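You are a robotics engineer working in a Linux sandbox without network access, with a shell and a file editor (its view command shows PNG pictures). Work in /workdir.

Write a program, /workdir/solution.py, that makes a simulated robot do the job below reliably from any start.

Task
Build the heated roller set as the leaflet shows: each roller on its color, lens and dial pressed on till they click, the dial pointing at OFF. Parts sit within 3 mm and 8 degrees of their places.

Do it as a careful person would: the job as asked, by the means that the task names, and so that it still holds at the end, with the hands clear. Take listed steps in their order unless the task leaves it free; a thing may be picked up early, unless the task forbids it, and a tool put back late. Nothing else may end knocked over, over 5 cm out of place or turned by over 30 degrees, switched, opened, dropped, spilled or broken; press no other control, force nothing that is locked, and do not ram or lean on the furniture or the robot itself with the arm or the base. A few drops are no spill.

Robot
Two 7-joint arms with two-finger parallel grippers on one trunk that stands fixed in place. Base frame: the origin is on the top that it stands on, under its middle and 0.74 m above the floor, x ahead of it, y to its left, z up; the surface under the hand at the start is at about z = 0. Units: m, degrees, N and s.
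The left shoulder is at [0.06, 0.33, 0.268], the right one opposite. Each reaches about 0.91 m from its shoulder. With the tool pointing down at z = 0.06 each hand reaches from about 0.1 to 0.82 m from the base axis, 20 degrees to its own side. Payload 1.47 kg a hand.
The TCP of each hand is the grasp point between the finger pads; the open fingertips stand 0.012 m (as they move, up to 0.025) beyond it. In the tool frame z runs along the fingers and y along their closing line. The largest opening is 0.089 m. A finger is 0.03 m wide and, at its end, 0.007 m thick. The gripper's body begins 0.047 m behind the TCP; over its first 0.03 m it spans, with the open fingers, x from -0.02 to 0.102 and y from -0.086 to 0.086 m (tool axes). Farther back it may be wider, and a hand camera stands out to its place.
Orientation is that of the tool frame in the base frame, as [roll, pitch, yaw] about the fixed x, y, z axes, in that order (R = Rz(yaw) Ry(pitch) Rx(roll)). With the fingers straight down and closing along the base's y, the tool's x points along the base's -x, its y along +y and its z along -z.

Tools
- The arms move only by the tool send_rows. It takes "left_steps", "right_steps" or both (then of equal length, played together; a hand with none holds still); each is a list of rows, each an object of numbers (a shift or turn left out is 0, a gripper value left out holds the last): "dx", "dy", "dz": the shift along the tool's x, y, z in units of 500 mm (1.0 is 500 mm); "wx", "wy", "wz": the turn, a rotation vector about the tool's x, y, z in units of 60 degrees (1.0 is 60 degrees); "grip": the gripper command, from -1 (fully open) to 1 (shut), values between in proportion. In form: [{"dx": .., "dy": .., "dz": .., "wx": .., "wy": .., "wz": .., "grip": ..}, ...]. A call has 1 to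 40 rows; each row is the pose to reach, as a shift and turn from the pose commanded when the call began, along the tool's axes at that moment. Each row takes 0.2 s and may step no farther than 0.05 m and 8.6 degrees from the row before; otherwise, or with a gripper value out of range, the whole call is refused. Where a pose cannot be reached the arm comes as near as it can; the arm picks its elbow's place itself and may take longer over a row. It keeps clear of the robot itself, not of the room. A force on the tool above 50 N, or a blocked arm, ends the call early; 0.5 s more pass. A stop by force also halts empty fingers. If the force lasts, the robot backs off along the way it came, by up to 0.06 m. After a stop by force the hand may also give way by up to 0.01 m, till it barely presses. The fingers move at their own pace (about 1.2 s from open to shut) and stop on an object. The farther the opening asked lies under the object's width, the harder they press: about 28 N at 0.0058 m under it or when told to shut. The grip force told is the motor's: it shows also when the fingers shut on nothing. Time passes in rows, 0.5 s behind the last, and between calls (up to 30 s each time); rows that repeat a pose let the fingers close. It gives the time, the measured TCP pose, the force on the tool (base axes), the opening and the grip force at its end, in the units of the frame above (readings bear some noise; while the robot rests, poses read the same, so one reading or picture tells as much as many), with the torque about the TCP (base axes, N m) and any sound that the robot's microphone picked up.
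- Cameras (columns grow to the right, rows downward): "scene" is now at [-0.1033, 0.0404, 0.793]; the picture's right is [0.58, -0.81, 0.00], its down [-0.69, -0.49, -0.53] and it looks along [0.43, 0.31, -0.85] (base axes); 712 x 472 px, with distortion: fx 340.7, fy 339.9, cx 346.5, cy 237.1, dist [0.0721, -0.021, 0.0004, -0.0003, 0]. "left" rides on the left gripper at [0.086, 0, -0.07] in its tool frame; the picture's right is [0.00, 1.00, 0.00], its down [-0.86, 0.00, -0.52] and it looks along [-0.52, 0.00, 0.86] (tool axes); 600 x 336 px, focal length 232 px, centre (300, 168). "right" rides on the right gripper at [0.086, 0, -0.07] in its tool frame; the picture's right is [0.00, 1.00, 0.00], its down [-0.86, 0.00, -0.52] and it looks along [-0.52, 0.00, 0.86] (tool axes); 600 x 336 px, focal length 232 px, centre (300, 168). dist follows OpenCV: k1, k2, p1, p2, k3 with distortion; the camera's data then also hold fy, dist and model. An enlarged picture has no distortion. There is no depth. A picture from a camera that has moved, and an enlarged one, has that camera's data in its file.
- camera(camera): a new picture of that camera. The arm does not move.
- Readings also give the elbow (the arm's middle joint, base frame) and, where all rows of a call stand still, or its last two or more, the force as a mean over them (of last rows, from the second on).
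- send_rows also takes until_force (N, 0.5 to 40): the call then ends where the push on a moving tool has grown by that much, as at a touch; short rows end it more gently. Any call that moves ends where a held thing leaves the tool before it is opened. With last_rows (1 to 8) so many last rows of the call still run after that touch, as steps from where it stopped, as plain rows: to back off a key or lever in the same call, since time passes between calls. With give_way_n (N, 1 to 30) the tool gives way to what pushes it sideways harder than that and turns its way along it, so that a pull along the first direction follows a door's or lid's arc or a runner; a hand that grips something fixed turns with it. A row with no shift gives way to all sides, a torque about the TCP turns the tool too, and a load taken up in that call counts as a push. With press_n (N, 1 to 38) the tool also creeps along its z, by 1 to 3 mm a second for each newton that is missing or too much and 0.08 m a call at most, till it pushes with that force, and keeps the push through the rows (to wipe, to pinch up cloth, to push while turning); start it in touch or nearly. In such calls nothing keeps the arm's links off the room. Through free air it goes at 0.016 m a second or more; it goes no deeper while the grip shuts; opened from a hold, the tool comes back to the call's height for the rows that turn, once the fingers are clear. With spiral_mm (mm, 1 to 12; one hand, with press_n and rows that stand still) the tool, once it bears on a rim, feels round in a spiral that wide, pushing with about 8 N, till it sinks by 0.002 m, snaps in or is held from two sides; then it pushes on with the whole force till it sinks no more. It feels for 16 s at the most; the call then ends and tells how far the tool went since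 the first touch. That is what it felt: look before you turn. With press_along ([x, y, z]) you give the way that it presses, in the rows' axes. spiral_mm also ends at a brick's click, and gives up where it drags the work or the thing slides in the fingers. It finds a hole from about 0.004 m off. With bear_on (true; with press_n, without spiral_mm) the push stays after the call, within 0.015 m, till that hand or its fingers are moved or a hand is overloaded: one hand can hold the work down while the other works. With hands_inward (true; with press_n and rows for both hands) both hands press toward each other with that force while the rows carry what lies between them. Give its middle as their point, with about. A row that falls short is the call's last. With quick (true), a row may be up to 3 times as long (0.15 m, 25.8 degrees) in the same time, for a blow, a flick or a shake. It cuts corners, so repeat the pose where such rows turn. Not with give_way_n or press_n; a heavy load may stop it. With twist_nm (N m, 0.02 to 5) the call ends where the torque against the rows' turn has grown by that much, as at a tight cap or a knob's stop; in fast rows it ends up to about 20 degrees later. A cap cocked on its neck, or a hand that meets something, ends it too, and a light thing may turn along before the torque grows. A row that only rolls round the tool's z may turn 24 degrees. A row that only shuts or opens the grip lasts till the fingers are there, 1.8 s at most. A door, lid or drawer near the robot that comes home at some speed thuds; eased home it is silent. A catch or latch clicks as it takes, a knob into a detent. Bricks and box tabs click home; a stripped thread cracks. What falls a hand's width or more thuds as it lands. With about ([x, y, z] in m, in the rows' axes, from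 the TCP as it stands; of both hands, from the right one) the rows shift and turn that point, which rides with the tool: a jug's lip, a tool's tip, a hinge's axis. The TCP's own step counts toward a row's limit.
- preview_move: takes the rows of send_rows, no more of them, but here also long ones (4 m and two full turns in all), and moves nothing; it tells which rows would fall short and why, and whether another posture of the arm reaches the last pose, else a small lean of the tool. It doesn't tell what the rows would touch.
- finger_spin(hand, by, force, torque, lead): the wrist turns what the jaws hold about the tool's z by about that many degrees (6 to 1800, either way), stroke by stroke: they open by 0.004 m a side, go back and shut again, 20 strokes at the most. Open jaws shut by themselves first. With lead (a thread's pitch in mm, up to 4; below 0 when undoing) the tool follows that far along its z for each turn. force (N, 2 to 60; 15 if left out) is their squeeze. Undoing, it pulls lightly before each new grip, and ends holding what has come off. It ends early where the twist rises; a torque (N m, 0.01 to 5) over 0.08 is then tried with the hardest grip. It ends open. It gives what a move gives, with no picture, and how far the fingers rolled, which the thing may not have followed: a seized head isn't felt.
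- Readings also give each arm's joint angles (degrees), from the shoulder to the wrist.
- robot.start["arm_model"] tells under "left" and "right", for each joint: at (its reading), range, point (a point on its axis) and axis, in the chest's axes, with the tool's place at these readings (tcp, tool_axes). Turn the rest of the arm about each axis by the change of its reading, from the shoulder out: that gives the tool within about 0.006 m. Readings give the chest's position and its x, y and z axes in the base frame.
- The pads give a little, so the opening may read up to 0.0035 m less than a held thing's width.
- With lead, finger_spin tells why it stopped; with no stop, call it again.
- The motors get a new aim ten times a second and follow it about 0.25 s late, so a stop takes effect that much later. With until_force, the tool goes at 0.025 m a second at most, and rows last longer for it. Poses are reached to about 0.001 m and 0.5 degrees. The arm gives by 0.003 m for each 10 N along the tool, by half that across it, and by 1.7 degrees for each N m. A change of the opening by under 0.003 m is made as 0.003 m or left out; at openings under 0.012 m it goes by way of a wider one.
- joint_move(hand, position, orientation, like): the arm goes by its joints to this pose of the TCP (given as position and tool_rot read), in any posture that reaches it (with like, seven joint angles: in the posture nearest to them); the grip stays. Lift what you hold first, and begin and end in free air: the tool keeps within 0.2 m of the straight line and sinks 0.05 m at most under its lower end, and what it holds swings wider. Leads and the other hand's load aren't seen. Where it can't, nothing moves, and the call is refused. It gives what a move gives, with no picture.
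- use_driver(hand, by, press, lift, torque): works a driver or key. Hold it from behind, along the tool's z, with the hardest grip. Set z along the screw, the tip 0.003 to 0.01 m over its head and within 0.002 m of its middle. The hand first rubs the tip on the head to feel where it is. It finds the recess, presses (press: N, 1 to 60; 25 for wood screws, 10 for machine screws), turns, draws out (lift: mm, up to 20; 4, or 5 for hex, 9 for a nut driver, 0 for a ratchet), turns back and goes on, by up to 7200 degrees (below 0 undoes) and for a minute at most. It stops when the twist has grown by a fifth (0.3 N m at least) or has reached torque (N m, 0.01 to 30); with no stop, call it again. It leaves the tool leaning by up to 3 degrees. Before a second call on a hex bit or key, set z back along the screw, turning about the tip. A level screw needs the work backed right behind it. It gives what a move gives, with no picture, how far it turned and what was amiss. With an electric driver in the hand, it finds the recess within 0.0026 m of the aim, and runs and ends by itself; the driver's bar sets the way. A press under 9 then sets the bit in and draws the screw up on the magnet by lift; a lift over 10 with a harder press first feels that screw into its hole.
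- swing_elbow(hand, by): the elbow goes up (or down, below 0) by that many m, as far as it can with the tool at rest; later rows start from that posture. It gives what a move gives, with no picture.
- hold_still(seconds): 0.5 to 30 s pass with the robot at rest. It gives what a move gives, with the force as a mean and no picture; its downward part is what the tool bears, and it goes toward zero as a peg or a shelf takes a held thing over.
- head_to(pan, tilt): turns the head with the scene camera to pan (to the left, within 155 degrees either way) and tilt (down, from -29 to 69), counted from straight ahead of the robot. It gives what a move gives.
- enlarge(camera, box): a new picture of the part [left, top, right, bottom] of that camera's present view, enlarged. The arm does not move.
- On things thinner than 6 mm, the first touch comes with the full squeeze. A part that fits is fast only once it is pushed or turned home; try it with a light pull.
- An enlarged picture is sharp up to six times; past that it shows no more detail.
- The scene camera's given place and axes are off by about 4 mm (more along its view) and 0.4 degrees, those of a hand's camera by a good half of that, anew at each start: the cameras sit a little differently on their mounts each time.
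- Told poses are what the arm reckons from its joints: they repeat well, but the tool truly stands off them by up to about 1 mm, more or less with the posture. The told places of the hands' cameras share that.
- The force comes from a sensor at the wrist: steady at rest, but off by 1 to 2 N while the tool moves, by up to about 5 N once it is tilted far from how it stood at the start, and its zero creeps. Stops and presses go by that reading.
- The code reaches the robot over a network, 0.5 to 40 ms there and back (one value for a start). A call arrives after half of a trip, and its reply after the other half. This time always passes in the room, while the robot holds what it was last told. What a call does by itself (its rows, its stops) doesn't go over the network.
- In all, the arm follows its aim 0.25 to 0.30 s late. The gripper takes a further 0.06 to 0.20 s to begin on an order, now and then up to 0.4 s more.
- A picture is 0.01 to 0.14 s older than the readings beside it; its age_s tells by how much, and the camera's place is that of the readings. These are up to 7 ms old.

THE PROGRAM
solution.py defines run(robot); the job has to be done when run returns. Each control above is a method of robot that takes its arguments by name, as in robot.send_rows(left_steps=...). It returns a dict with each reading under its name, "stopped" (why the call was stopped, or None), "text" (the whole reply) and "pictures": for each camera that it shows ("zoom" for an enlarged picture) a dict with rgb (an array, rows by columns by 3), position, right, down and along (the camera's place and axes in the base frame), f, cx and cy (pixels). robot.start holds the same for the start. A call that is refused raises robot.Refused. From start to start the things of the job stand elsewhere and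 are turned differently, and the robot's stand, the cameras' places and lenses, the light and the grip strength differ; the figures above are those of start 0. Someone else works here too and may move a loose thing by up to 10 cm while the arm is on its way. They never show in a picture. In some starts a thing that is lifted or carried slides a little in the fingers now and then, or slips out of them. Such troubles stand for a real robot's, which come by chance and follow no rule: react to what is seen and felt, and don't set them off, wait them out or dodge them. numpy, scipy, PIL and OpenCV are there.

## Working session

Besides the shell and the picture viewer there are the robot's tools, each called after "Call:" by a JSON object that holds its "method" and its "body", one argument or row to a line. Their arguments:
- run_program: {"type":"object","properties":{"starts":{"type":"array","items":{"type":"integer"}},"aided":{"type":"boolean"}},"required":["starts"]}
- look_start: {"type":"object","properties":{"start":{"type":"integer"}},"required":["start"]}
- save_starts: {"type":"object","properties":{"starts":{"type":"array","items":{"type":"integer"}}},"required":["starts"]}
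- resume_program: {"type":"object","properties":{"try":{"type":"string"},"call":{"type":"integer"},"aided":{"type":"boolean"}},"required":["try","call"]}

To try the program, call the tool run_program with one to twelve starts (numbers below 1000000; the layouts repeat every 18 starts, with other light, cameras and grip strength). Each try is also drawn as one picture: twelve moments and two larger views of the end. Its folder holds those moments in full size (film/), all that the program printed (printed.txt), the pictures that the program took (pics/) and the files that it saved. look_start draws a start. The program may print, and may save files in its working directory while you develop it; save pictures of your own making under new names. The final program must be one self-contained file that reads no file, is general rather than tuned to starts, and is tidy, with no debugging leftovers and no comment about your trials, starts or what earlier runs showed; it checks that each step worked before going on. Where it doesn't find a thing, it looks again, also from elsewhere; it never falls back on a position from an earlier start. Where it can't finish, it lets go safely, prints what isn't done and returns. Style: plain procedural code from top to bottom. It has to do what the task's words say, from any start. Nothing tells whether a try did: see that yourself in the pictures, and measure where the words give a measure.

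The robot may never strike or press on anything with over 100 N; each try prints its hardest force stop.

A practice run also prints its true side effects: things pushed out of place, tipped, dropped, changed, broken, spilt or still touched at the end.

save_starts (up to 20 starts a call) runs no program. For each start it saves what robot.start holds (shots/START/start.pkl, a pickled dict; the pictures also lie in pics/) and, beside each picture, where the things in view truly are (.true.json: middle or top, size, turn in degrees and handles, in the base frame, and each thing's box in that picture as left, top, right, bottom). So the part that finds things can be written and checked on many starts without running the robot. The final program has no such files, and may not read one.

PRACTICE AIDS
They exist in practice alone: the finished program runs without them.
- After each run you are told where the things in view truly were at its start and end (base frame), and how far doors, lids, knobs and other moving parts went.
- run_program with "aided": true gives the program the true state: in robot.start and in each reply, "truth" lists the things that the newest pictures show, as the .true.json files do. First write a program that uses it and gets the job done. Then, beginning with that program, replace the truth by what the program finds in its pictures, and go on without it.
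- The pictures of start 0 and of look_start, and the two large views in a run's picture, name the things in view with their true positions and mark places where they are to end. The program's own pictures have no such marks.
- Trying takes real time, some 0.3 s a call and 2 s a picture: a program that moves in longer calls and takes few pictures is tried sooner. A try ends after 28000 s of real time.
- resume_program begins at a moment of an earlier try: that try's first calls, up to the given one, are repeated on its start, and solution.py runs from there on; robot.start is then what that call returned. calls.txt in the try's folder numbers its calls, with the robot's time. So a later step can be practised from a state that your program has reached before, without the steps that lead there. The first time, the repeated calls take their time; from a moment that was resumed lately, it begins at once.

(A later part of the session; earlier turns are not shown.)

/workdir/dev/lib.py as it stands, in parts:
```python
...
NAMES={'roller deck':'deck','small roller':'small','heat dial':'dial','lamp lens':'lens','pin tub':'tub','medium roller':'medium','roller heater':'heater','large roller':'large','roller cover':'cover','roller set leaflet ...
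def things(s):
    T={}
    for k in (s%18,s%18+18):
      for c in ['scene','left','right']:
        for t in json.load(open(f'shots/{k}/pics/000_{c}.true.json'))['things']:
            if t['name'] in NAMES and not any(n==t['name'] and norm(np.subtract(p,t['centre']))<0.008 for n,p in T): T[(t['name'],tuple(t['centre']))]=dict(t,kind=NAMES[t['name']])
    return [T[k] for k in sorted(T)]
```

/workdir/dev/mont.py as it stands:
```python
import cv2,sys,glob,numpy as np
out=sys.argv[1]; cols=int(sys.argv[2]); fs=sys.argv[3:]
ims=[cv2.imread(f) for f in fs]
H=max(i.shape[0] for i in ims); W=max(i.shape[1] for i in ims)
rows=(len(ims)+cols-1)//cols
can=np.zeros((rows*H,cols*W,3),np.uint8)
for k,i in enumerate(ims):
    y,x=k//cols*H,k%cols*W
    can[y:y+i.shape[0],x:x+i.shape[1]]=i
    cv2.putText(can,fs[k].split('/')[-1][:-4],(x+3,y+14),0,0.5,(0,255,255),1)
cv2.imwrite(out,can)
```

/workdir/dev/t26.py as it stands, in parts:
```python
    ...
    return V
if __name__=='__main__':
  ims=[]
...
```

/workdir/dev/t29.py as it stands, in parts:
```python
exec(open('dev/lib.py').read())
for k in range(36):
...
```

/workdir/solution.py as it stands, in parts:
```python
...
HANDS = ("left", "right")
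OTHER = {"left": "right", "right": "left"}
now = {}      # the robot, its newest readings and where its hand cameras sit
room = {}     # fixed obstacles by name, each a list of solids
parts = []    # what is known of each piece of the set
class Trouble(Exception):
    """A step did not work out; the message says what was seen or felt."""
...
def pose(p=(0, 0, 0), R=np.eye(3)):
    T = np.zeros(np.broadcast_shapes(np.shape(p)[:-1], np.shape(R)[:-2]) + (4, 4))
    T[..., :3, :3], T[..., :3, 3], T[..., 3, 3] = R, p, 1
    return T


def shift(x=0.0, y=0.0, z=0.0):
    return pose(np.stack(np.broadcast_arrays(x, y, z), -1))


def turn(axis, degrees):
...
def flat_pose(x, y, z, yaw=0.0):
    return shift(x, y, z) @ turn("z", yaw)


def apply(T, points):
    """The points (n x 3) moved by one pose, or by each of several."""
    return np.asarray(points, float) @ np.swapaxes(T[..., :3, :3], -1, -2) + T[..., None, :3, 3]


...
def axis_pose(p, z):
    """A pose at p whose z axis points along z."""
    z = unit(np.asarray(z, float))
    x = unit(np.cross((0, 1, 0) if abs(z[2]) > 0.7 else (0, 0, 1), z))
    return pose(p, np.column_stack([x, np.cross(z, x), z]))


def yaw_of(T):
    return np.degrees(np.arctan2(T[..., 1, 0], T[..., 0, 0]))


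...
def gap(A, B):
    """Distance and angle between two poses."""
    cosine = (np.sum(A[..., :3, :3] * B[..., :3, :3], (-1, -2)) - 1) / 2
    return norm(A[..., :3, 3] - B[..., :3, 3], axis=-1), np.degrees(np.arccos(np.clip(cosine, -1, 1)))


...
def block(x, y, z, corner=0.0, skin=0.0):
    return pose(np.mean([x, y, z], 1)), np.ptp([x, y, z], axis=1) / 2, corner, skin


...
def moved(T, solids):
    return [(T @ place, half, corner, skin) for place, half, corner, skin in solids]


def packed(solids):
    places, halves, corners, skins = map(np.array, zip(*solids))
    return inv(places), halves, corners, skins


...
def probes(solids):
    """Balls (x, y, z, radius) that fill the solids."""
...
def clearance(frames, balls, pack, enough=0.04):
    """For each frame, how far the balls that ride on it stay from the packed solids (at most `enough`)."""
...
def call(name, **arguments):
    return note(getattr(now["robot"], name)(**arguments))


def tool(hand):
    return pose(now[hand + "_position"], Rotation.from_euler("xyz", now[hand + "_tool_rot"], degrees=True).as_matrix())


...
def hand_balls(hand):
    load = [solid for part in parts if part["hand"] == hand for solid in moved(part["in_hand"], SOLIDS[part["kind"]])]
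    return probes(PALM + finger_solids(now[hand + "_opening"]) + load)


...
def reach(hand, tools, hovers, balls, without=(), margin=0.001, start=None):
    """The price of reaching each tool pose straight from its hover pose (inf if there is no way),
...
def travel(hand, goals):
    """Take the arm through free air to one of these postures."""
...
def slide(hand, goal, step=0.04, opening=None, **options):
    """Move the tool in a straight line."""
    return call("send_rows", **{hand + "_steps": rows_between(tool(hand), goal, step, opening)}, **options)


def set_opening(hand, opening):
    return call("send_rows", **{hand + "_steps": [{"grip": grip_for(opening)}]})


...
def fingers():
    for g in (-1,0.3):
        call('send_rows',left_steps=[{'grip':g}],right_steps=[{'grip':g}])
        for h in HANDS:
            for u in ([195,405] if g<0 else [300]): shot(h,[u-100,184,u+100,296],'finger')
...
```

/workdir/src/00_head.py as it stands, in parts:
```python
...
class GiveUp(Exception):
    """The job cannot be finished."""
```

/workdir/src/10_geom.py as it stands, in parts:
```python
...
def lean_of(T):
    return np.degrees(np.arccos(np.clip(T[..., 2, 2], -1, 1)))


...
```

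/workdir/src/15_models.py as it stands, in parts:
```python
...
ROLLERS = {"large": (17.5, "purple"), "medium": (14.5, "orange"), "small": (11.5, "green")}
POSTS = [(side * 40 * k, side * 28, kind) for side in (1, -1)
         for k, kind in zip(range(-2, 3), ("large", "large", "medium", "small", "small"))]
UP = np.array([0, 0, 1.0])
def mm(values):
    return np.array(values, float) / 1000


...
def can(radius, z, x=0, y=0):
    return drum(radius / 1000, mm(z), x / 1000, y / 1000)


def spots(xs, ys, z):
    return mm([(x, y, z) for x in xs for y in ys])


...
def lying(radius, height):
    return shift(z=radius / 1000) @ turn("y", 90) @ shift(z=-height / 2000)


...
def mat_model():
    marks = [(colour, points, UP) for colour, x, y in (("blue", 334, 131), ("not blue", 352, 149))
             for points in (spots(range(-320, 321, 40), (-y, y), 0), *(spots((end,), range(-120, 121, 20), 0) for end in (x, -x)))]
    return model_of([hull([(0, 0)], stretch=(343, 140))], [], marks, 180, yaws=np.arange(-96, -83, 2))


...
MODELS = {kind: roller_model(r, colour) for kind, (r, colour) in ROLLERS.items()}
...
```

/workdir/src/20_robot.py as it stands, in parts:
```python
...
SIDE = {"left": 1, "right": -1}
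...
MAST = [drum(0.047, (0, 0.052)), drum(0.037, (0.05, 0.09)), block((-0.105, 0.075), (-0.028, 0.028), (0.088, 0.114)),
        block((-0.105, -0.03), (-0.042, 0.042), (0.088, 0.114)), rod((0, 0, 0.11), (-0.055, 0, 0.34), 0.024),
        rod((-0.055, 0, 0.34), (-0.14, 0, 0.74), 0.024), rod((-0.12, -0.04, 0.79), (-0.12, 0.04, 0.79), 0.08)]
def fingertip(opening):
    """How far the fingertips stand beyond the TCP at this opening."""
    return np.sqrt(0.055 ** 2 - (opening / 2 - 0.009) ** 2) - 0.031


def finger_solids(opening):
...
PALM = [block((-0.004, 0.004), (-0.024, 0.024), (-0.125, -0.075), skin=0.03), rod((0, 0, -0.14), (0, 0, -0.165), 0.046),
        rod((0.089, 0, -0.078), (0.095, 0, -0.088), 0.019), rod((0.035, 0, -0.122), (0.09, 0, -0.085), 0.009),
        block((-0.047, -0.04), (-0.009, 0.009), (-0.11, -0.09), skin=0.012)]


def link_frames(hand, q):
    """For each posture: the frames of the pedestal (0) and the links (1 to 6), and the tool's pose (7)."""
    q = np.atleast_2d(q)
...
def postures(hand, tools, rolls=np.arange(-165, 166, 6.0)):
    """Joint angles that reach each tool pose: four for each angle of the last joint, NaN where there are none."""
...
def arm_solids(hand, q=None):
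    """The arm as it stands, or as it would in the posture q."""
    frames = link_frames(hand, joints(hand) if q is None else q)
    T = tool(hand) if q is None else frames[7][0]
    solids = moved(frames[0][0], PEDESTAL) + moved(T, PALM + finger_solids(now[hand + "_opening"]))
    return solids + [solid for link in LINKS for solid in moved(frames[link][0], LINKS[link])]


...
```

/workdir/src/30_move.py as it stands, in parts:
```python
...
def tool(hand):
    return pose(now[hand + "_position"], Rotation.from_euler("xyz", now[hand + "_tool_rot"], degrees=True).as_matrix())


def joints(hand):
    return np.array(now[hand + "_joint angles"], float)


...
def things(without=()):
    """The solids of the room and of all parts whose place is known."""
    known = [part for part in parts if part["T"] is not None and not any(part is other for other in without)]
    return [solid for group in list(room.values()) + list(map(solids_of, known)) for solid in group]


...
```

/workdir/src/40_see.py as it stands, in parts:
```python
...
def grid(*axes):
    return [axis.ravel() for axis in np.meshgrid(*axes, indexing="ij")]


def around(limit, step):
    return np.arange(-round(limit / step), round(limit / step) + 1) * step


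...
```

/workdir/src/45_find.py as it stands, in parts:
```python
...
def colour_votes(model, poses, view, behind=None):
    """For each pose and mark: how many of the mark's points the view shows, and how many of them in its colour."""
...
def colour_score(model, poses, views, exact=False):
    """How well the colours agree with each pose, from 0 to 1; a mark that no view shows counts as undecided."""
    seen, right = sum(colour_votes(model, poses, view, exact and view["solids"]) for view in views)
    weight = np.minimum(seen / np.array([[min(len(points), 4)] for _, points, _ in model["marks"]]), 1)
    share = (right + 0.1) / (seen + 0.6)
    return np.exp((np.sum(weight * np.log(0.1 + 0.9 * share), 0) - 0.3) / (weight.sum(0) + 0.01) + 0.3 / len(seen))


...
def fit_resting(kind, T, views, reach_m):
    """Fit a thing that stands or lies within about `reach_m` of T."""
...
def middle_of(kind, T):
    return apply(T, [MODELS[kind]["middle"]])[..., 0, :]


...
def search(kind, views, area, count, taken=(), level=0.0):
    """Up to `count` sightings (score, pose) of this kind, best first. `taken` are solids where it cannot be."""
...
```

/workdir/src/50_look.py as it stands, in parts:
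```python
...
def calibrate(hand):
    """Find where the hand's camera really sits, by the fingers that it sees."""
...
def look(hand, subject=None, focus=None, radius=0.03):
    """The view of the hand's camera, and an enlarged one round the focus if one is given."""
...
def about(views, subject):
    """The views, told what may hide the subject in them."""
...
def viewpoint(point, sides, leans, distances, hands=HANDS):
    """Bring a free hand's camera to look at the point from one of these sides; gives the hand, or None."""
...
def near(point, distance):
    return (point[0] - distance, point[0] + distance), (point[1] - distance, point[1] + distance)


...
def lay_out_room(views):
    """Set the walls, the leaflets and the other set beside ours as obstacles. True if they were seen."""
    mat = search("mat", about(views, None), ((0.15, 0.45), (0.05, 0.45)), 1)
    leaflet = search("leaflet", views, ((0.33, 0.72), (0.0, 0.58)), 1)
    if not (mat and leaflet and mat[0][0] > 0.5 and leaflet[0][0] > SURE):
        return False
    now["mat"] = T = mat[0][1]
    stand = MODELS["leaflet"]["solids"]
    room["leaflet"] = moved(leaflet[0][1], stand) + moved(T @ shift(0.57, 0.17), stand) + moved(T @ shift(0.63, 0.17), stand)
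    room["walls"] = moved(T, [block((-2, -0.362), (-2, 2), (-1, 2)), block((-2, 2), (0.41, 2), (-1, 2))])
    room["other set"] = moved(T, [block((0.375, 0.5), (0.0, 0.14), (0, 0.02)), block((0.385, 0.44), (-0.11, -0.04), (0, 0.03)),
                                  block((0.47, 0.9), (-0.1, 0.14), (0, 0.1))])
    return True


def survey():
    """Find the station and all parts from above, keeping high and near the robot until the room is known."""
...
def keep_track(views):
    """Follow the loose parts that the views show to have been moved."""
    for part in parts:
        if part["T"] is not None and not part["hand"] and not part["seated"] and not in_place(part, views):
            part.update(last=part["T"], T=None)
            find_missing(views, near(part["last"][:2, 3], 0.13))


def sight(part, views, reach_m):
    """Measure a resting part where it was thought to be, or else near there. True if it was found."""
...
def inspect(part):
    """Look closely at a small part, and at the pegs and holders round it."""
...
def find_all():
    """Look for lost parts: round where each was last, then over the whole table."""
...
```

View /workdir/pics/a.png

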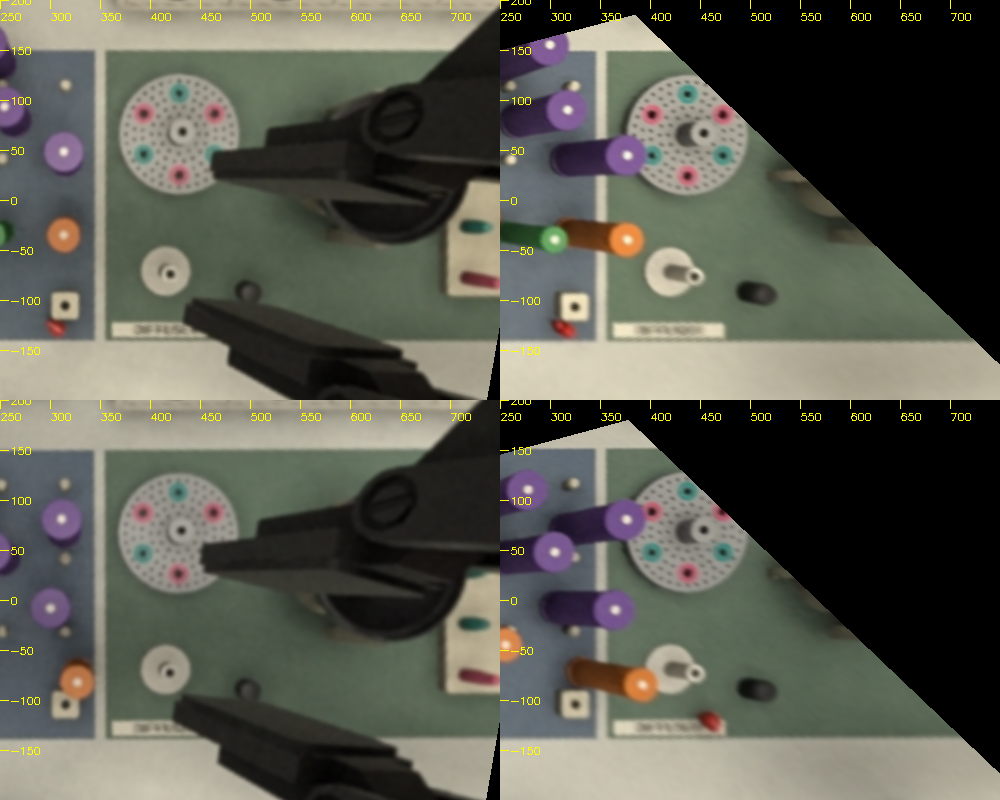

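```bash
cd /workdir && python - <<'E'
def sub(f,a,b,n=1):
    s=open(f).read(); assert a in s,(f,a); open(f,'w').write(s.replace(a,b) if n==0 else s.replace(a,b,n))
sub('src/15_models.py','(("blue", 334, 131), ("not blue", 352, 149))','(("blue", 334, 136), ("not blue", 352, 153))')
sub('src/15_models.py','stretch=(343, 140)','stretch=(343.5, 144.5)')
s=open('src/50_look.py').read()
a=s.index('    room["other set"]'); b=s.index('    return True',a)
s=s[:a]+'''    room["other set"] = moved(T, [can(62, (0, 24), 427, 59), can(27, (0, 27), 415, -76), can(14, (0, 25), 495, -96),
                                  block((0.5, 0.9), (-0.06, 0.14), (0, 0.11)), block((0.66, 0.9), (-0.11, 0), (0, 0.06))])
'''+s[b:]
s=s.replace("shift(0.57, 0.17)","shift(0.57, 0.165)").replace("shift(0.63, 0.17)","shift(0.63, 0.165)").replace("(0.41, 2)","(0.4, 2)")
open('src/50_look.py','w').write(s)
E
cat > src/60_plan.py <<'E'
# ---------------------------------------------------------------------------
# Choosing grips
# ---------------------------------------------------------------------------
# A grip is the tool's pose in the part's frame. Grips come in families of one width, best family first.

HOVER = 0.09          # how far over its goal the hand stops to look
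NEAR = 0.028          # and where it looks for the second time
PLAY = 0.010          # how much wider than a part the fingers open
FAIR = 330            # a plan at this price is good enough to stop looking for a better one
ROUND = np.arange(0, 360, 15.0)


def grips(contact, floor, width, spins, pitches, offsets=(0,), base=np.eye(4), price=0):
    """Grips from above with the pads at the contact point and the fingers no lower than `floor` (millimetres)."""
    spin, pitch, offset = grid(spins, pitches, offsets)
    sine, room_below = np.abs(np.sin(np.radians(pitch))), contact[2] - floor
    inset = np.minimum(16, 0.55 * room_below / np.maximum(sine, 1e-6))
    depth = (room_below - inset * sine) / np.cos(np.radians(pitch))
    G = pose(mm(contact)) @ turn("z", spin) @ shift(x=offset / 1000) @ turn("x", 180) @ turn("y", pitch)
    G = G @ shift((16 - inset) * np.sign(pitch) / 1000, 0, depth / 1000 - fingertip(width / 1000))
    return {"G": inv(base) @ G, "width": width / 1000, "price": price + 3 * np.abs(pitch)}


def seating_grips(kind):
    """The grips with which a part can be put on its seat."""
    pitches = ((0,), (-15, 15), (-30, 30), (-45, 45))
    if kind == "deck":
        return [grips((0, 0, 18), 9, width, spins, pitch, offsets, price=price) for pitch in pitches[:3]
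                for width, spins, offsets, price in ((6, (0, 180), (-20, 20), 0), (60, (90, 270), (0,), 120))]
    if kind == "cover":
        return [grips((0, 0, 93), 84, width, spins, pitch, price=price) for pitch in pitches[:3]
                for width, spins, price in ((13.6, (0, 180), 0), (70, (90, 270), 120))]
    if kind in ROLLERS:
        return [grips((0, 0, 60), 38, 2 * ROLLERS[kind][0], (0,), pitch) for pitch in pitches + ((-60, 60),)]
    contact, floor, width, spins = {"dial": (11, 2.5, 28, ROUND), "lens": (13.5, 8.8, 14, (0,)), "tub": (31.5, 19, 33, (0,))}[kind]
    return [grips((0, 0, contact), floor, width, spins, pitch) for pitch in pitches[:2 if kind == "lens" else 4]]


def carrying_grips(part):
    """The grips with which a part can be lifted as it rests now, whether or not they suit its seat."""
    kind, rest = part["kind"], resting_pose(part["kind"], part["T"])
    if rest[2, 2] > 0.7:
        return seating_grips(kind)
    pitches = ((0,), (-20, 20), (-40, 40))
    if kind == "lens":
        return [grips((-19.4, 0, 7), 1.2, 8, (0, 180), (0,), base=rest)] + [
            family for pitch in pitches for family in (
                grips((2.5, 0, 7), 1.2, 14, (0, 180), pitch, (-12, 0, 12) if pitch == (0,) else (0,), rest),
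                grips((0, 0, 7), 1.2, 19.4, (90, 270), pitch, (-11, 0, 11) if pitch == (0,) else (0,), rest, 60))]
    radius, height = {"dial": (14, 17), "tub": (15.9, 35)}.get(kind) or (ROLLERS[kind][0] - 0.9, 62)
    if rest[2, 2] < -0.7:
        return [grips((0, 0, height - 3), 0.6 * height, 2 * radius, (0,), pitch, base=rest) for pitch in pitches]
    low = min(-18, -height / 4 - 10) + height / 8
    return [grips((x, 0, radius), max(1.5, radius - 10), 2 * radius, (0, 180), pitch, base=rest) for x in (low, 0) for pitch in pitches]


def resting_pose(kind, T):
    """The way of resting that T comes closest to."""
    return min(MODELS[kind]["rests"], key=lambda rest: abs(rest[2, 2] - T[2, 2]))


def twins(kind, T, lying_too=False):
    """The poses in which the part looks the same as in T."""
    period = MODELS[kind]["period"]
    if period:
        return T @ turn("z", np.arange(0, 360, period))
    return T @ turn("z", ROUND if lying_too or abs(T[2, 2]) > 0.7 else np.zeros(1))


def seat_of(part):
    return parts[0]["T"] @ part["seat"]


def best_way(hand, part, poses, family, back=UP * HOVER, **options):
    """For each grip of the family: the lowest price over these poses of the part, the pose, and the hover posture."""
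    solids = MODELS[part["kind"]]["solids"]
    tools = poses[:, None] @ family["G"]
    cargo = moved(poses[0], solids) + moved(pose(back) @ poses[0], solids)
    price, q = reach(hand, tools.reshape(-1, 4, 4), back, family["width"] + PLAY, part, cargo, **options)
    price = price.reshape(tools.shape[:2]) + np.where(clearance(family["G"], PALM_BALLS, packed(solids)) > 0.004, 0, np.inf)
    for failed in part["failed"]:
        distance, angle = gap(tools, failed)
        price += 400 * ((distance < 0.004) & (angle < 20))
    k, each = price.argmin(0), np.arange(len(family["G"]))
    return price[k, each], poses[k], q.reshape(tools.shape[:2] + (7,))[k, each]


def cheapest(part, families, further, hands=HANDS, poses=None, **options):
    """The cheapest way to take the part with a grip of these families, or None. `further(hand, family)` prices
    what each grip is to do afterwards."""
    best = {"price": np.inf}
    for family in families:
        for hand in hands:
            base = family["price"] + 40 * (hand != now["busy hand"])
            if best["price"] > FAIR + base.min() / 2:
                price, T, q = best_way(hand, part, twins(part["kind"], part["T"]) if poses is None else poses, family, **options)
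                if price.min() + base.min() < best["price"]:
                    price = price + base + further(hand, family)
                    k = np.argmin(price)
                    if price[k] < best["price"]:
                        best = {"price": price[k], "hand": hand, "T": T[k], "G": family["G"][k], "width": family["width"], "q": q[k]}
    return best if best["price"] < np.inf else None


def seating_price(part):
    return lambda hand, family: best_way(hand, part, twins(part["kind"], seat_of(part)), family)[0]


def receiving_grips(part, hand, G, width):
    """The seating grips that this hand can use while the other one holds the part with the grip G."""
    kind, found = part["kind"], []
    holder = packed(moved(G, PALM + finger_solids(width + PLAY)))
    for family in seating_grips(kind)[:2]:
        usable = seating_price(part)(hand, family) < np.inf
        balls = probes(PALM + finger_solids(family["width"] + PLAY))
        for spin in twins(kind, np.eye(4))[::2]:
            free = usable & (clearance(spin @ family["G"], balls, holder) > 0.002)
            found += [(price, grip) for price, grip in zip(family["price"][free], spin @ family["G"][free])]
    return found and {"price": np.array([f[0] for f in found]), "G": np.array([f[1] for f in found]), "width": family["width"]}


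def plan_pick(part):
    """How to take the part, and what for: to seat it, to hand it over, or to set it down in a better place."""
    kind = part["kind"]
    poses = twins(kind, part["T"], True) if kind in ROLLERS else None
    direct = cheapest(part, seating_grips(kind), seating_price(part), poses=poses)
    if direct:
        return dict(direct, purpose="seat")
    if part["T"][2, 2] < 0.7:
        def can_be_received(hand, family):
            return np.array([0 if receiving_grips(part, OTHER[hand], G, family["width"]) else np.inf for G in family["G"]])

        giving = cheapest(part, carrying_grips(part)[:1 if kind == "lens" else 3], can_be_received)
        if giving:
            return dict(giving, purpose="hand over")
    shifting = cheapest(part, carrying_grips(part), lambda hand, family: 0)
    if shifting:
        return dict(shifting, purpose="set down")
    raise Trouble(f"neither hand can get at the {part['name']}")


E
cat > src/70_handle.py <<'E'
# ---------------------------------------------------------------------------
# Handling parts
# ---------------------------------------------------------------------------

ENTRY = {"deck": 0.0555, "cover": 0.008, "dial": 0.010, "lens": 0.007, "tub": 0.010, **dict.fromkeys(ROLLERS, 0.0515)}
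SMALL = ("dial", "lens")


def nearest_twin(kind, T, like):
    """The pose that looks the same as T and is turned most nearly as `like` is."""
    period = MODELS[kind]["period"]
    spin = yaw_of(inv(T) @ like)
    return T @ turn("z", np.round(spin / period) * period if period else spin)


def feel_to(hand, goal, step=0.005, force=6.0):
    """Move toward the goal until something is touched; True if it was."""
    return bool(slide(hand, goal, step, until_force=force)["stopped"])


def measure_held(part, views, reach_m=0.004):
    """Measure how the part sits in the fingers. True if it was seen there."""
    kind, T = part["kind"], tool(part["hand"])
    pads = T @ shift(z=fingertip(part["width"]) - 0.008) @ turn("x", 90)
    spread = (0.003, 0.003, 0.0005, 0.5, 4 if kind == "dial" else 0.5, 4)
    for span in ((reach_m, 4), (0.015, 24)):
        found, support = fit(kind, part["T"], about(views, part), pads, span, spread)
        log("held", part["name"], twist(inv(T @ part["in_hand"]) @ found), support)
        if support > 0.3:
            part.update(T=found, in_hand=inv(T) @ found)
            return True
    return False


def measure_heater(views):
    heater = parts[0]
    riders = [part for part in parts if part["seated"]]
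    T, support = fit_resting("heater", heater["T"], about(views, heater), 0.004)
    log("heater", twist(inv(heater["T"]) @ T), support)
    if support < 0.3:
        for part in riders:
            part["T"] = None
        found = search("heater", about(views, heater), near(heater["T"][:2, 3], 0.12), 1)
        T = found[0][1] if found and found[0][0] > 0.4 else None
        note({})
    if T is None:
        return False
    heater["T"] = T
    note({})
    return True


def grasp(part, plan, back):
    """From the hover posture, look, close in and grip. False if the part is not where the plan had it."""
    hand, kind, width = plan["hand"], part["kind"], plan["width"]
    expected, balls = plan["T"], probes(PALM + finger_solids(width + PLAY))
    giver = part["hand"]
    for stop, reach_m in ((NEAR / norm(back), 0.008), (0, 0.003)):
        views = look(hand, part, middle_of(kind, part["T"]) if kind in SMALL else None, 0.025)
        if giver:
            T, support = fit(kind, part["T"], views, tool(giver) @ shift(z=0.016) @ turn("x", 90), (reach_m / 2, 6), (0.002,) * 3 + (1, 1, 4))
            log("offered", twist(inv(part["T"]) @ T), support)
            part.update(T=T, in_hand=inv(tool(giver)) @ T)
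        else:
            found = sight(part, views, reach_m)
            keep_track(views[:1])
            if not found or any(other["T"] is None for other in parts):
                return False
        T = nearest_twin(kind, part["T"], expected)
        log("seen", part["name"], twist(inv(expected) @ T))
        distance, angle = gap(T, expected)
        way = pose(np.outer((0, 0.1, 0.3), back)) @ T @ plan["G"]
        if distance > 0.015 or angle > 15 or clearance(way, balls, packed(things([part]))).min() < 0.0005:
            return False
        if stop:
            slide(hand, pose(stop * back) @ T @ plan["G"], 0.015)
    goal = T @ plan["G"]
    slide(hand, pose(NEAR / norm(back) * back * 0.9) @ goal)
    if feel_to(hand, goal, 0.004) and gap(tool(hand), goal)[0] > 0.002:
        part["failed"].append(goal)
        raise Trouble(f"the fingers met something on their way to the {part['name']}")
    set_opening(hand, 0)
    log("closed", now[hand + "_opening"], width, now[hand + "_force"])
    if not width - 0.0055 < now[hand + "_opening"] < width + 0.003:
        part["failed"].append(goal)
        set_opening(hand, width + PLAY)
        raise Trouble(f"the fingers did not close on the {part['name']} as they should")
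    if giver:
        set_opening(giver, part["width"] + PLAY)
    in_hand = inv(tool(hand)) @ T
    in_hand[1, 3] = inv(plan["G"])[1, 3]
    part.update(hand=hand, width=width, in_hand=in_hand, seated=False)
    return True


def pick(part):
    """Lift the part; gives what the grip was chosen for, or None if the part has to be looked for anew."""
    plan = plan_pick(part)
    hand = now["busy hand"] = plan["hand"]
    log("plan", part["name"], hand, plan["purpose"], round(plan["price"]), plan["q"].round(), twist(plan["G"]))
    set_opening(hand, plan["width"] + PLAY)
    go(hand, plan["q"])
    if not grasp(part, plan, UP * HOVER):
        return None
    slide(hand, shift(z=0.02) @ tool(hand), 0.007)
    slide(hand, shift(z=HOVER - 0.02) @ tool(hand))
    return plan["purpose"]


def present_grip(part):
    return {"G": inv(part["in_hand"])[None], "width": part["width"], "price": np.zeros(1)}


def hand_over(part):
    """Pass the part to the other hand, which takes it from its top."""
    giver, taker, kind = part["hand"], OTHER[part["hand"]], part["kind"]
    measure_held(part, look(giver, part, middle_of(kind, part["T"]), MODELS[kind]["size"] + 0.012))
    family = receiving_grips(part, taker, inv(part["in_hand"]), part["width"])
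    if not family:
        return set_down(part)
    x, y, heading, lean, spin = grid((0.3, 0.38), (0.0, 0.1), SIDE[taker] * np.array([65, 90, 115]), (45, 70), np.arange(0, 360, 45))
    poses = flat_pose(x, y, 0.24, heading) @ turn("y", lean) @ turn("z", spin) @ turn("z", -yaw_of(axis_pose(0, UP)))
    price, q = reach(giver, poses @ inv(part["in_hand"]), (0, 0, 0), part["width"] + PLAY, part, margin=0.02)
    options = []
    for k in np.argsort(price)[:12]:
        if price[k] < np.inf:
            back = poses[k][:3, 2] * 0.07
            plan = cheapest(part, [family], lambda *_: 0, [taker], poses[k][None], back=back, other=arm_solids(giver, q[k]))
            options += [(price[k] + plan["price"], k, plan, back)] if plan else []
    if not options:
        raise Trouble(f"no way was found to hand the {part['name']} over")
    _, k, plan, back = min(options, key=lambda option: option[0])
    log("meeting", price[k], plan["price"], q[k].round(), plan["q"].round(), twist(poses[k]))
    go(giver, q[k])
    set_opening(taker, plan["width"] + PLAY)
    travel(taker, plan["q"])
    if not grasp(part, plan, back):
        raise Trouble(f"the {part['name']} was not offered as expected")
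    now["busy hand"] = taker
    slide(giver, tool(giver) @ shift(z=-0.02), 0.007)
    slide(giver, tool(giver) @ shift(z=-0.05))
    slide(taker, pose(back / 2) @ tool(taker))


def release(part):
    """Open the fingers and lift the hand clear."""
    hand = part["hand"]
    part["hand"] = None
    set_opening(hand, part["width"] + 0.8 * PLAY)
    slide(hand, shift(z=0.025) @ tool(hand), 0.008)
    slide(hand, shift(z=HOVER - 0.025) @ tool(hand))


def set_down(part):
    """Put the held part on a bare spot of the mat where both hands get at it well."""
    hand, kind = part["hand"], part["kind"]
    measure_held(part, look(hand, part, middle_of(kind, part["T"]), MODELS[kind]["size"] + 0.012))
    up = -inv(part["in_hand"])[:3, 2]
    rest = max(MODELS[kind]["rests"][:2], key=lambda rest: rest[2, 2] * up[2] + np.hypot(*rest[2, :2]) * np.hypot(*up[:2]))
    if abs(rest[2, 2]) < 0.7:
        rest = rest @ turn("z", 180 - np.degrees(np.arctan2(up[1], up[0])))
    centre = apply(now["mat"], [(0.22, 0, 0)])[0]
    viewpoint(centre, np.arange(0, 360, 45), (0, 15), (0.36, 0.42), [hand])
    view, size = look(hand, part)[0], 1000 * MODELS[kind]["size"] + 18
    disc = spots(*[around(size, 6)] * 2, 0)
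    bare = {"marks": [("blue", disc[norm(disc, axis=1) < size / 1000], UP)]}
    places = now["mat"] @ shift(*grid(around(0.32, 0.01), around(0.12, 0.01), [0]))
    share = colour_votes(bare, places, view)[1, 0] / len(bare["marks"][0][1])
    free = clearance(places, np.array([[0, 0, 0.01, 0]]), packed(things([part])), 0.07)
    merit = 10 * share + 10 * free - 2 * norm(places[:, :2, 3] - (0.36, 0.03), axis=1)
    poses = (places[np.argsort(-merit)[:12:3], None] @ turn("z", np.arange(0, 360, 30)) @ rest).reshape(-1, 4, 4)
    price, T, q = best_way(hand, part, poses, present_grip(part))
    if np.isinf(price[0]):
        raise Trouble(f"no place was found to set the {part['name']} down")
    go(hand, q[0])
    goal = T[0] @ inv(part["in_hand"])
    slide(hand, shift(z=0.015) @ goal, 0.015)
    feel_to(hand, shift(z=-0.002) @ goal, 0.0015, 4)
    release(part)
    part["T"] = T[0]


def height_over_seat(part):
    return (inv(seat_of(part)) @ part["T"])[2, 3]


def over_seat(part, height):
    """The tool's pose that holds the part this high over its seat."""
    return nearest_twin(part["kind"], seat_of(part), part["T"]) @ shift(z=height) @ inv(part["in_hand"])


def seat(part):
    """Bring the held part over its seat, line it up by sight and lower it by feel."""
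    hand, kind = part["hand"], part["kind"]
    entry, heater = ENTRY[kind], parts[0]
    price, T, q = best_way(hand, part, twins(kind, seat_of(part)), present_grip(part), margin=0.0002)
    if np.isinf(price[0]):
        return set_down(part)
    go(hand, q[0])
    for height, close in ((max(entry + 0.008, 0.018), False), (entry + 0.004, True)):
        aim = apply(seat_of(part), [(0, 0, entry + 0.01)])[0]
        views = look(hand, part, aim if close and kind not in ("deck", "cover") else None, 0.04)
        before = heater["T"]
        if not measure_held(part, views):
            raise Trouble(f"the {part['name']} cannot be made out in the fingers")
        if not measure_heater(views) or gap(before, heater["T"])[0] > 0.012:
            raise Trouble("the heater is not where it was")
        goal = over_seat(part, height)
        if gap(goal, tool(hand))[1] > 25:
            raise Trouble(f"the {part['name']} has turned in the fingers")
        slide(hand, shift(z=max(0, tool(hand)[2, 3] - goal[2, 3])) @ goal)
        slide(hand, goal, 0.015)
    for height, step in ((entry - 0.008, 0.0015), (0.004, 0.005), (-0.003, 0.001)):
        if height < height_over_seat(part) - 0.002 and feel_to(hand, over_seat(part, height), step, 5):
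            break
    log("lowered", height_over_seat(part), now[hand + "_force"], now[hand + "_torque"])
    if kind in SMALL:
        press_home(part)
    if height_over_seat(part) > 0.0025:
        raise Trouble(f"the {part['name']} stopped {height_over_seat(part) * 1000:.0f} mm over its seat")
    release(part)
    views = look(hand, part, middle_of(kind, seat_of(part)) if kind in SMALL else None)
    part["seated"] = True
    note({})
    measure_heater(views)
    T, support = fit_resting(kind, part["T"], about(views, part), 0.003)
    log("check", twist(inv(part["T"]) @ T), support, colour_score(MODELS[kind], T[None], views, True))


def press_home(part):
    hand = part["hand"]
    down = -tool(hand)[2, :3]
    for force in (15, 25, 36):
        reply = call("send_rows", **{hand + "_steps": [{"dz": 0.0}] * 8}, press_n=force, press_along=down.tolist())
        log("press", force, height_over_seat(part), reply["text"])
        if "click" in reply["text"]:
            return


def withdraw():
    """After trouble, lift any low hand straight up."""
    for hand in HANDS:
        lowest = apply(tool(hand), hand_balls(hand)[:, :3])[:, 2].min()
        if lowest < 0.125:
            try:
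                slide(hand, shift(z=min(0.13 - lowest, HOVER)) @ tool(hand), 0.01)
            except Trouble as trouble:
                print(trouble)


def install(part):
    """Do all that it takes to get one part onto its seat."""
    for _ in range(10):
        try:
            find_all()
            purpose = "seat"
            if not part["hand"]:
                if part["kind"] in SMALL:
                    inspect(part)
                purpose = part["T"] is not None and pick(part)
            if purpose == "hand over":
                hand_over(part)
            if purpose == "set down":
                set_down(part)
            if part["hand"]:
                seat(part)
            if part["seated"]:
                return
        except Trouble as trouble:
            print(trouble)
            withdraw()
    raise GiveUp(f"the {part['name']} could not be seated")


E
cat > src/90_run.py <<'E'
# ---------------------------------------------------------------------------
# The job
# ---------------------------------------------------------------------------

def list_parts():
    """The heater, then the parts in the leaflet's order, each with its seat in the heater's frame."""
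    steps = [("heater", "heater", None), ("deck", "deck", (0, 25, 44.6))]
    steps += [(kind, f"{kind} roller", (x, y + 25, 48.6)) for kind in ROLLERS for x, y, size in POSTS if size == kind]
    steps += [("dial", "dial", (70, -59, 42)), ("lens", "lens", (0, -59, 35)), ("tub", "pin tub", (-75, -59, 32)),
              ("cover", "cover", (0, 25, 42))]
    return [{"kind": kind, "name": name, "seat": pose(mm(place)) if place else None, "T": None, "hand": None,
             "seated": False, "failed": []} for kind, name, place in steps]


def run(robot):
    now.clear()
    room.clear()
    now.update({"robot": robot, "busy hand": "left"})
    parts[:] = list_parts()
    note(robot.start)
    try:
        for hand in HANDS:
            calibrate(hand)
        survey()
        for part in parts[1:]:
            install(part)
    except (Trouble, GiveUp) as trouble:
        print("Stopped:", trouble)
    dump()
E
cat > dev/debug.py <<'E'


import pickle, time
np.set_printoptions(precision=2, suppress=True, linewidth=200)
def twist(T): return np.r_[T[:3,3]*1e3,Rotation.from_matrix(T[:3,:3]).as_rotvec(degrees=True)]
CALLS=[0]; SHOTS=[]
def log(*a): print('   ',f"[{now.get('t',0):.0f}]",*[round(float(x),4) if isinstance(x,(float,np.floating)) else x for x in a])
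def snap(): return dict(now={k:v for k,v in now.items() if k!='robot'},room=dict(room),parts=[dict(p) for p in parts])
_note=note
def note(reply):
    if 't' in reply: now['t']=reply['t']
    if reply.get('stopped'): log('STOP',reply['stopped'])
    if reply.get('sound') or reply.get('sounds'): log('SOUND',reply.get('sound'),reply.get('sounds'))
    return _note(reply)
_mv=make_view
def make_view(shot,T):
    if 'busy hand' in now: SHOTS.append(dict(shot=shot,T=T,**snap()))
    return _mv(shot,T)
def dump():
    pickle.dump(SHOTS,open('shots.pkl','wb')); log('cpu',time.process_time(),'pictures',len(SHOTS))
E
python - <<'E'
def sub(f,a,b,n=1):
    s=open(f).read(); assert a in s,(f,a); open(f,'w').write(s.replace(a,b) if n==0 else s.replace(a,b,n))
sub('/workdir/src/20_robot.py','''skin=0.012)]


def link_frames''','''skin=0.012)]
PALM_BALLS = probes(PALM)


def link_frames''')
E
cat > mk.sh <<'E'
cat src/*.py dev/debug.py > solution.py; python -m pyflakes solution.py 2>/dev/null; python -c "exec(open('solution.py').read())"
E
sh mk.sh; wc solution.py
```

```text
 1572  9914 77152 solution.py
```

```bash
cd /workdir && export OMP_NUM_THREADS=1 OPENBLAS_NUM_THREADS=1 && cat > dev/t30.py <<'E'
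exec(open('dev/lib.py').read().replace('def things(s)','def truth(s)')); exec(open('src/90_run.py').read())
def log(*a): pass
OFF={1:(-.05,.05),9:(-.1,0),11:(0,-.1),12:(-.1,0),13:(0,0)}
def put(h,q):
    T=link_frames(h,q)[7][0]; now.update({h+'_joint angles':q,h+'_position':T[:3,3],h+'_tool_rot':Rotation.from_matrix(T[:3,:3]).as_euler('xyz',degrees=True),h+'_opening':0.04})
def setup(s):
    now.clear(); room.clear(); parts[:]=list_parts(); now['busy hand']='left'; TH=truth(s)
    for h in HANDS: put(h,PARKED[h])
    ox,oy=OFF.get(s,(0,0)); now['mat']=T=flat_pose(0.3465+ox,0.3+oy,0,-90); room['mast']=MAST
    stand=MODELS['leaflet']['solids']; lf=[flat_pose(*t['centre'][:2],0,t['yaw'])@shift(y=-0.0965) for t in TH if t['kind']=='leaflet']
    room['leaflet']=(moved(lf[0],stand) if lf else [])+moved(T@shift(0.57,0.165),stand)
    room["walls"] = moved(T, [block((-2, -0.362), (-2, 2), (-1, 2)), block((-2, 2), (0.4, 2), (-1, 2))])
    for t in TH:
        k=t['kind']; p=next((p for p in parts if p['kind']==k and p['T'] is None),None)
        if p is None: continue
        if k=='lens': p['T']=flat_pose(*t['centre'][:2],0,t['yaw']+180)@lying(7,19.4)
        else: p['T']=flat_pose(*t['centre'][:2],max(0,t['centre'][2]-t['size'][2]/2) if k=='deck' else 0,t['yaw']-(90 if k=='dial' else 0)*0)
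if __name__=='__main__':
  for s in map(int,sys.argv[1:]):
    setup(s); out=[]; t0=time.time()
    for p in parts[1:]:
        if p['T'] is None: out.append(p['kind']+'?')
        else:
            try:
                pl=plan_pick(p); G=pl['G']; now['busy hand']=pl['hand']
                out.append(f"{p['kind'][:3]}:{pl['hand'][0]}{pl['price']:.0f}"+({'seat':'','hand over':'H','set down':'SD'}[pl['purpose']])+(f"/{180-lean_of(G):.0f}" if 1<180-lean_of(G)<89 else '')+('/long' if pl['width']>0.05 else ''))
            except Trouble as e: out.append(p['kind']+':FAIL')
        p['seated']=True; note({})
    print(s,'%.0fs'%(time.time()-t0),*out,flush=True)
E
(python dev/t30.py 0 1 2 3 4 5 6 7 8 > /tmp/a.txt 2>&1 &  python dev/t30.py 9 10 11 12 13 14 15 16 17 > /tmp/b.txt 2>&1; wait); cat /tmp/a.txt /tmp/b.txt
```

```text
0 1s dec:l446 lar:l161 lar:l173 lar:l102 lar:l88 med:l215 med:l141 sma:l222 sma:l221 sma:l164 sma:l149 dia:l221 len:l135H tub:l338 cov:l148
1 3s dec:l454 lar:l173 lar:l173 lar:l171 lar:l158 med:l167 med:l220 sma:l364/15 sma:l121 sma:l221 sma:l180 dia:l447/15 len:l123H tub:l371/15 cov:l174
2 1s dec:l436 lar:l140 lar:l152 lar:l155 lar:l135 med:l200 med:l180 sma:l227 sma:l217 sma:l165 sma:l122 dia:l216/15 len:l52H tub:l193 cov:l116
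3 1s dec:l372 lar:l208 lar:l162 lar:l147 lar:l122 med:l165 med:l171 sma:l203 sma:l194 sma:l146 sma:l96 dia:l208 len:l59H tub:l315 cov:l154
4 1s dec:l363 lar:l105 lar:l136 lar:l82 lar:l92 med:l175 med:l145 sma:l282 sma:l155 sma:l180 sma:l155 dia:l347 len:l272H tub? cov:l138
5 2s deck? lar:l169 lar:l139 lar:l86 lar:l93 med:l240 med:l177 sma:l300 sma:l169 sma:l176 sma:l160 dia:r505/15 len:l164H tub:l335/15 cov:l154
6 1s dec:l390 lar:l209 lar:l172 lar:l129 lar:l102 med:l227 med:l149 sma:l212 sma:l228 sma:l169 sma:l122 dia:l182 len:l111H tub:l354/15 cov:l173
7 1s dec:l323 lar:l105 lar:l175 lar:l103 lar:l93 med:l199 med:l151 sma:l168 sma:l226 sma:l183 sma:l120 dia:l245 len:l62H tub:l334/15 cov:l144
8 1s dec:l406 lar:l96 lar:l80 lar:l110 lar:l97 med:l189 med:l155 sma:l188 sma:l157 sma:l158 sma:l212 dia:l156 len:l58H tub:l344/15 cov:l83
9 2s dec:l457 lar:l191 lar:l160 lar:l206 lar:l166 med:l205 med:l250 sma:l343/15 sma:l141 sma:l227 sma:l257 dia:r556/15 len:l212H tub:l254/15 cov:l127
10 1s dec:l286 lar:l157 lar:l103 lar:l85 lar:l93 med:l158 med:l172 sma:l244 sma:l223 sma:l194 sma:l141 dia:l196 len:l82H tub:r353/15 cov:l183
11 1s dec:l362 lar:l100 lar:l113 lar:l136 lar:l116 med:l143 med:l162 sma:l211 sma:l206 sma:l101 sma:l110 dia:l174 len:l53H tub:l329 cov:l121
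12 2s dec:l424 lar:l157 lar:l165 lar:l114 lar:l127 med:l200 med:l197 sma:l189 sma:l115 sma:l166 sma:l217 dial:FAIL len:l220SD tub:l384/30 cov:l90
13 1s dec:l329 lar:l316 lar:l233 lar:l90 lar:l90 med:l192 med:l149 sma:l300 sma:l146 sma:l173 sma:l329 dia:l249 len:l195SD tub? cov:l153
14 1s dec:l426 lar:l107 lar:l150 lar:l142 large:FAIL med:l195 med:l104 sma:l259/15 sma:l174 sma:l101 sma:l103 dia:l198 len:l58H tub:l316 cov:l113
15 1s dec:l424 lar:l158 lar:l141 lar:l80 lar:l87 med:l137 med:l176 sma:l333 sma:l189 sma:l281 sma:l148 dia:l249 len:l130H tub:l334 cov:l164
16 1s dec:l313 lar:l169 lar:l172 lar:l85 lar:l146 med:l189 med:l150 sma:l340 sma:l187 sma:l187 sma:l168 dia:l330 len:l53H tub? cov:l158
17 2s dec:l367 lar:l145 lar:l170 lar:l83 lar:l85 med:l170 med:l137 sma:l178 sma:l206 sma:l167 sma:l143 dia:r242/15 lens:FAIL tub:l240/15 cov:l154
```

```bash
cd /workdir && export OMP_NUM_THREADS=1 OPENBLAS_NUM_THREADS=1 && cat > dev/t31.py <<'E'
__name__='x'
exec(open('dev/t30.py').read())
for s,k in ((12,'dial'),(14,'large'),(17,'lens'),(12,'lens'),(13,'lens'),(9,'dial')):
    setup(s)
    print(s,[(t['kind'],t['centre'][:2],t['yaw']) for t in truth(s) if t['kind']==k or t['centre'][0]<0.17 and t['centre'][1]<0.3])
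for s,i in ((12,12),(14,5),(17,13)):
    setup(s)
    for p in parts[1:i]: p['seated']=True
    note({}); p=parts[i]; print(s,p['kind'],p['T'][:3,3])
    for fam in (seating_grips(p['kind']) if i!=13 else carrying_grips(p)):
        tools=(twins(p['kind'],p['T'])[:,None]@fam['G']).reshape(-1,4,4); balls=probes(PALM+finger_solids(fam['width']+PLAY))
        c=np.min([clearance(shift(z=z)@tools,balls,packed(things([p]))) for z in (0,.01,.025,.045,.07,.09)],0)
        print('  ',fam['width'],fam['price'].max(),'best hand room',c.max().round(4),(c>0.001).sum(),[np.isfinite(postures(h,tools[c>0.001])[...,0]).any(1).sum() for h in HANDS])
E
python dev/t31.py; python dev/mont.py pics/a.png 2 shots/12/pics/000_scene.png shots/14/pics/000_scene.png shots/17/pics/000_scene.png shots/9/pics/000_scene.png
```

```text
12 [('dial', [0.077, 0.015], -119.0), ('lens', [0.079, -0.067], 64.0), ('medium', [0.053, 0.089], -28.0), ('tub', [0.036, 0.222], 1.0), ('small', [0.137, 0.109], -90.0)]
14 [('large', [0.381, -0.165], -90.0), ('large', [0.477, -0.131], -85.0), ('large', [0.511, -0.01], -79.0), ('large', [0.542, -0.167], 112.0), ('tub', [0.146, 0.15], -49.0), ('small', [0.083, -0.051], 56.0)]
17 [('dial', [0.06, 0.151], 35.0), ('lens', [0.082, 0.038], 56.0)]
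12 [('dial', [0.077, 0.015], -119.0), ('lens', [0.079, -0.067], 64.0), ('medium', [0.053, 0.089], -28.0), ('tub', [0.036, 0.222], 1.0), ('small', [0.137, 0.109], -90.0)]
13 [('lens', [0.128, 0.078], -127.0), ('small', [0.156, 0.203], 29.0)]
9 [('dial', [0.058, 0.061], -175.0), ('lens', [0.121, 0.098], -33.0), ('small', [0.073, 0.199], 169.0)]
12 dial [0.077 0.015 0.   ]
   0.028 0 best hand room -0.0308 0 [np.int64(0), np.int64(0)]
   0.028 45 best hand room -0.0086 0 [np.int64(0), np.int64(0)]
   0.028 90 best hand room -0.0059 0 [np.int64(0), np.int64(0)]
   0.028 135 best hand room -0.0076 0 [np.int64(0), np.int64(0)]
14 large [ 0.542 -0.167  0.   ]
   0.035 0 best hand room -0.0194 0 [np.int64(0), np.int64(0)]
   0.035 45 best hand room -0.0192 0 [np.int64(0), np.int64(0)]
   0.035 90 best hand room -0.0198 0 [np.int64(0), np.int64(0)]
   0.035 135 best hand room -0.0171 0 [np.int64(0), np.int64(0)]
   0.035 180 best hand room -0.0182 0 [np.int64(0), np.int64(0)]
17 lens [0.087 0.046 0.007]
   0.008 0 best hand room -0.011 0 [np.int64(0), np.int64(0)]
   0.014 0 best hand room -0.0123 0 [np.int64(0), np.int64(0)]
   0.019399999999999997 60 best hand room -0.0306 0 [np.int64(0), np.int64(0)]
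   0.014 60 best hand room -0.0038 0 [np.int64(0), np.int64(0)]
   0.019399999999999997 120 best hand room -0.0199 0 [np.int64(0), np.int64(0)]
   0.014 120 best hand room -0.0038 0 [np.int64(0), np.int64(0)]
   0.019399999999999997 180 best hand room -0.0126 0 [np.int64(0), np.int64(0)]
```

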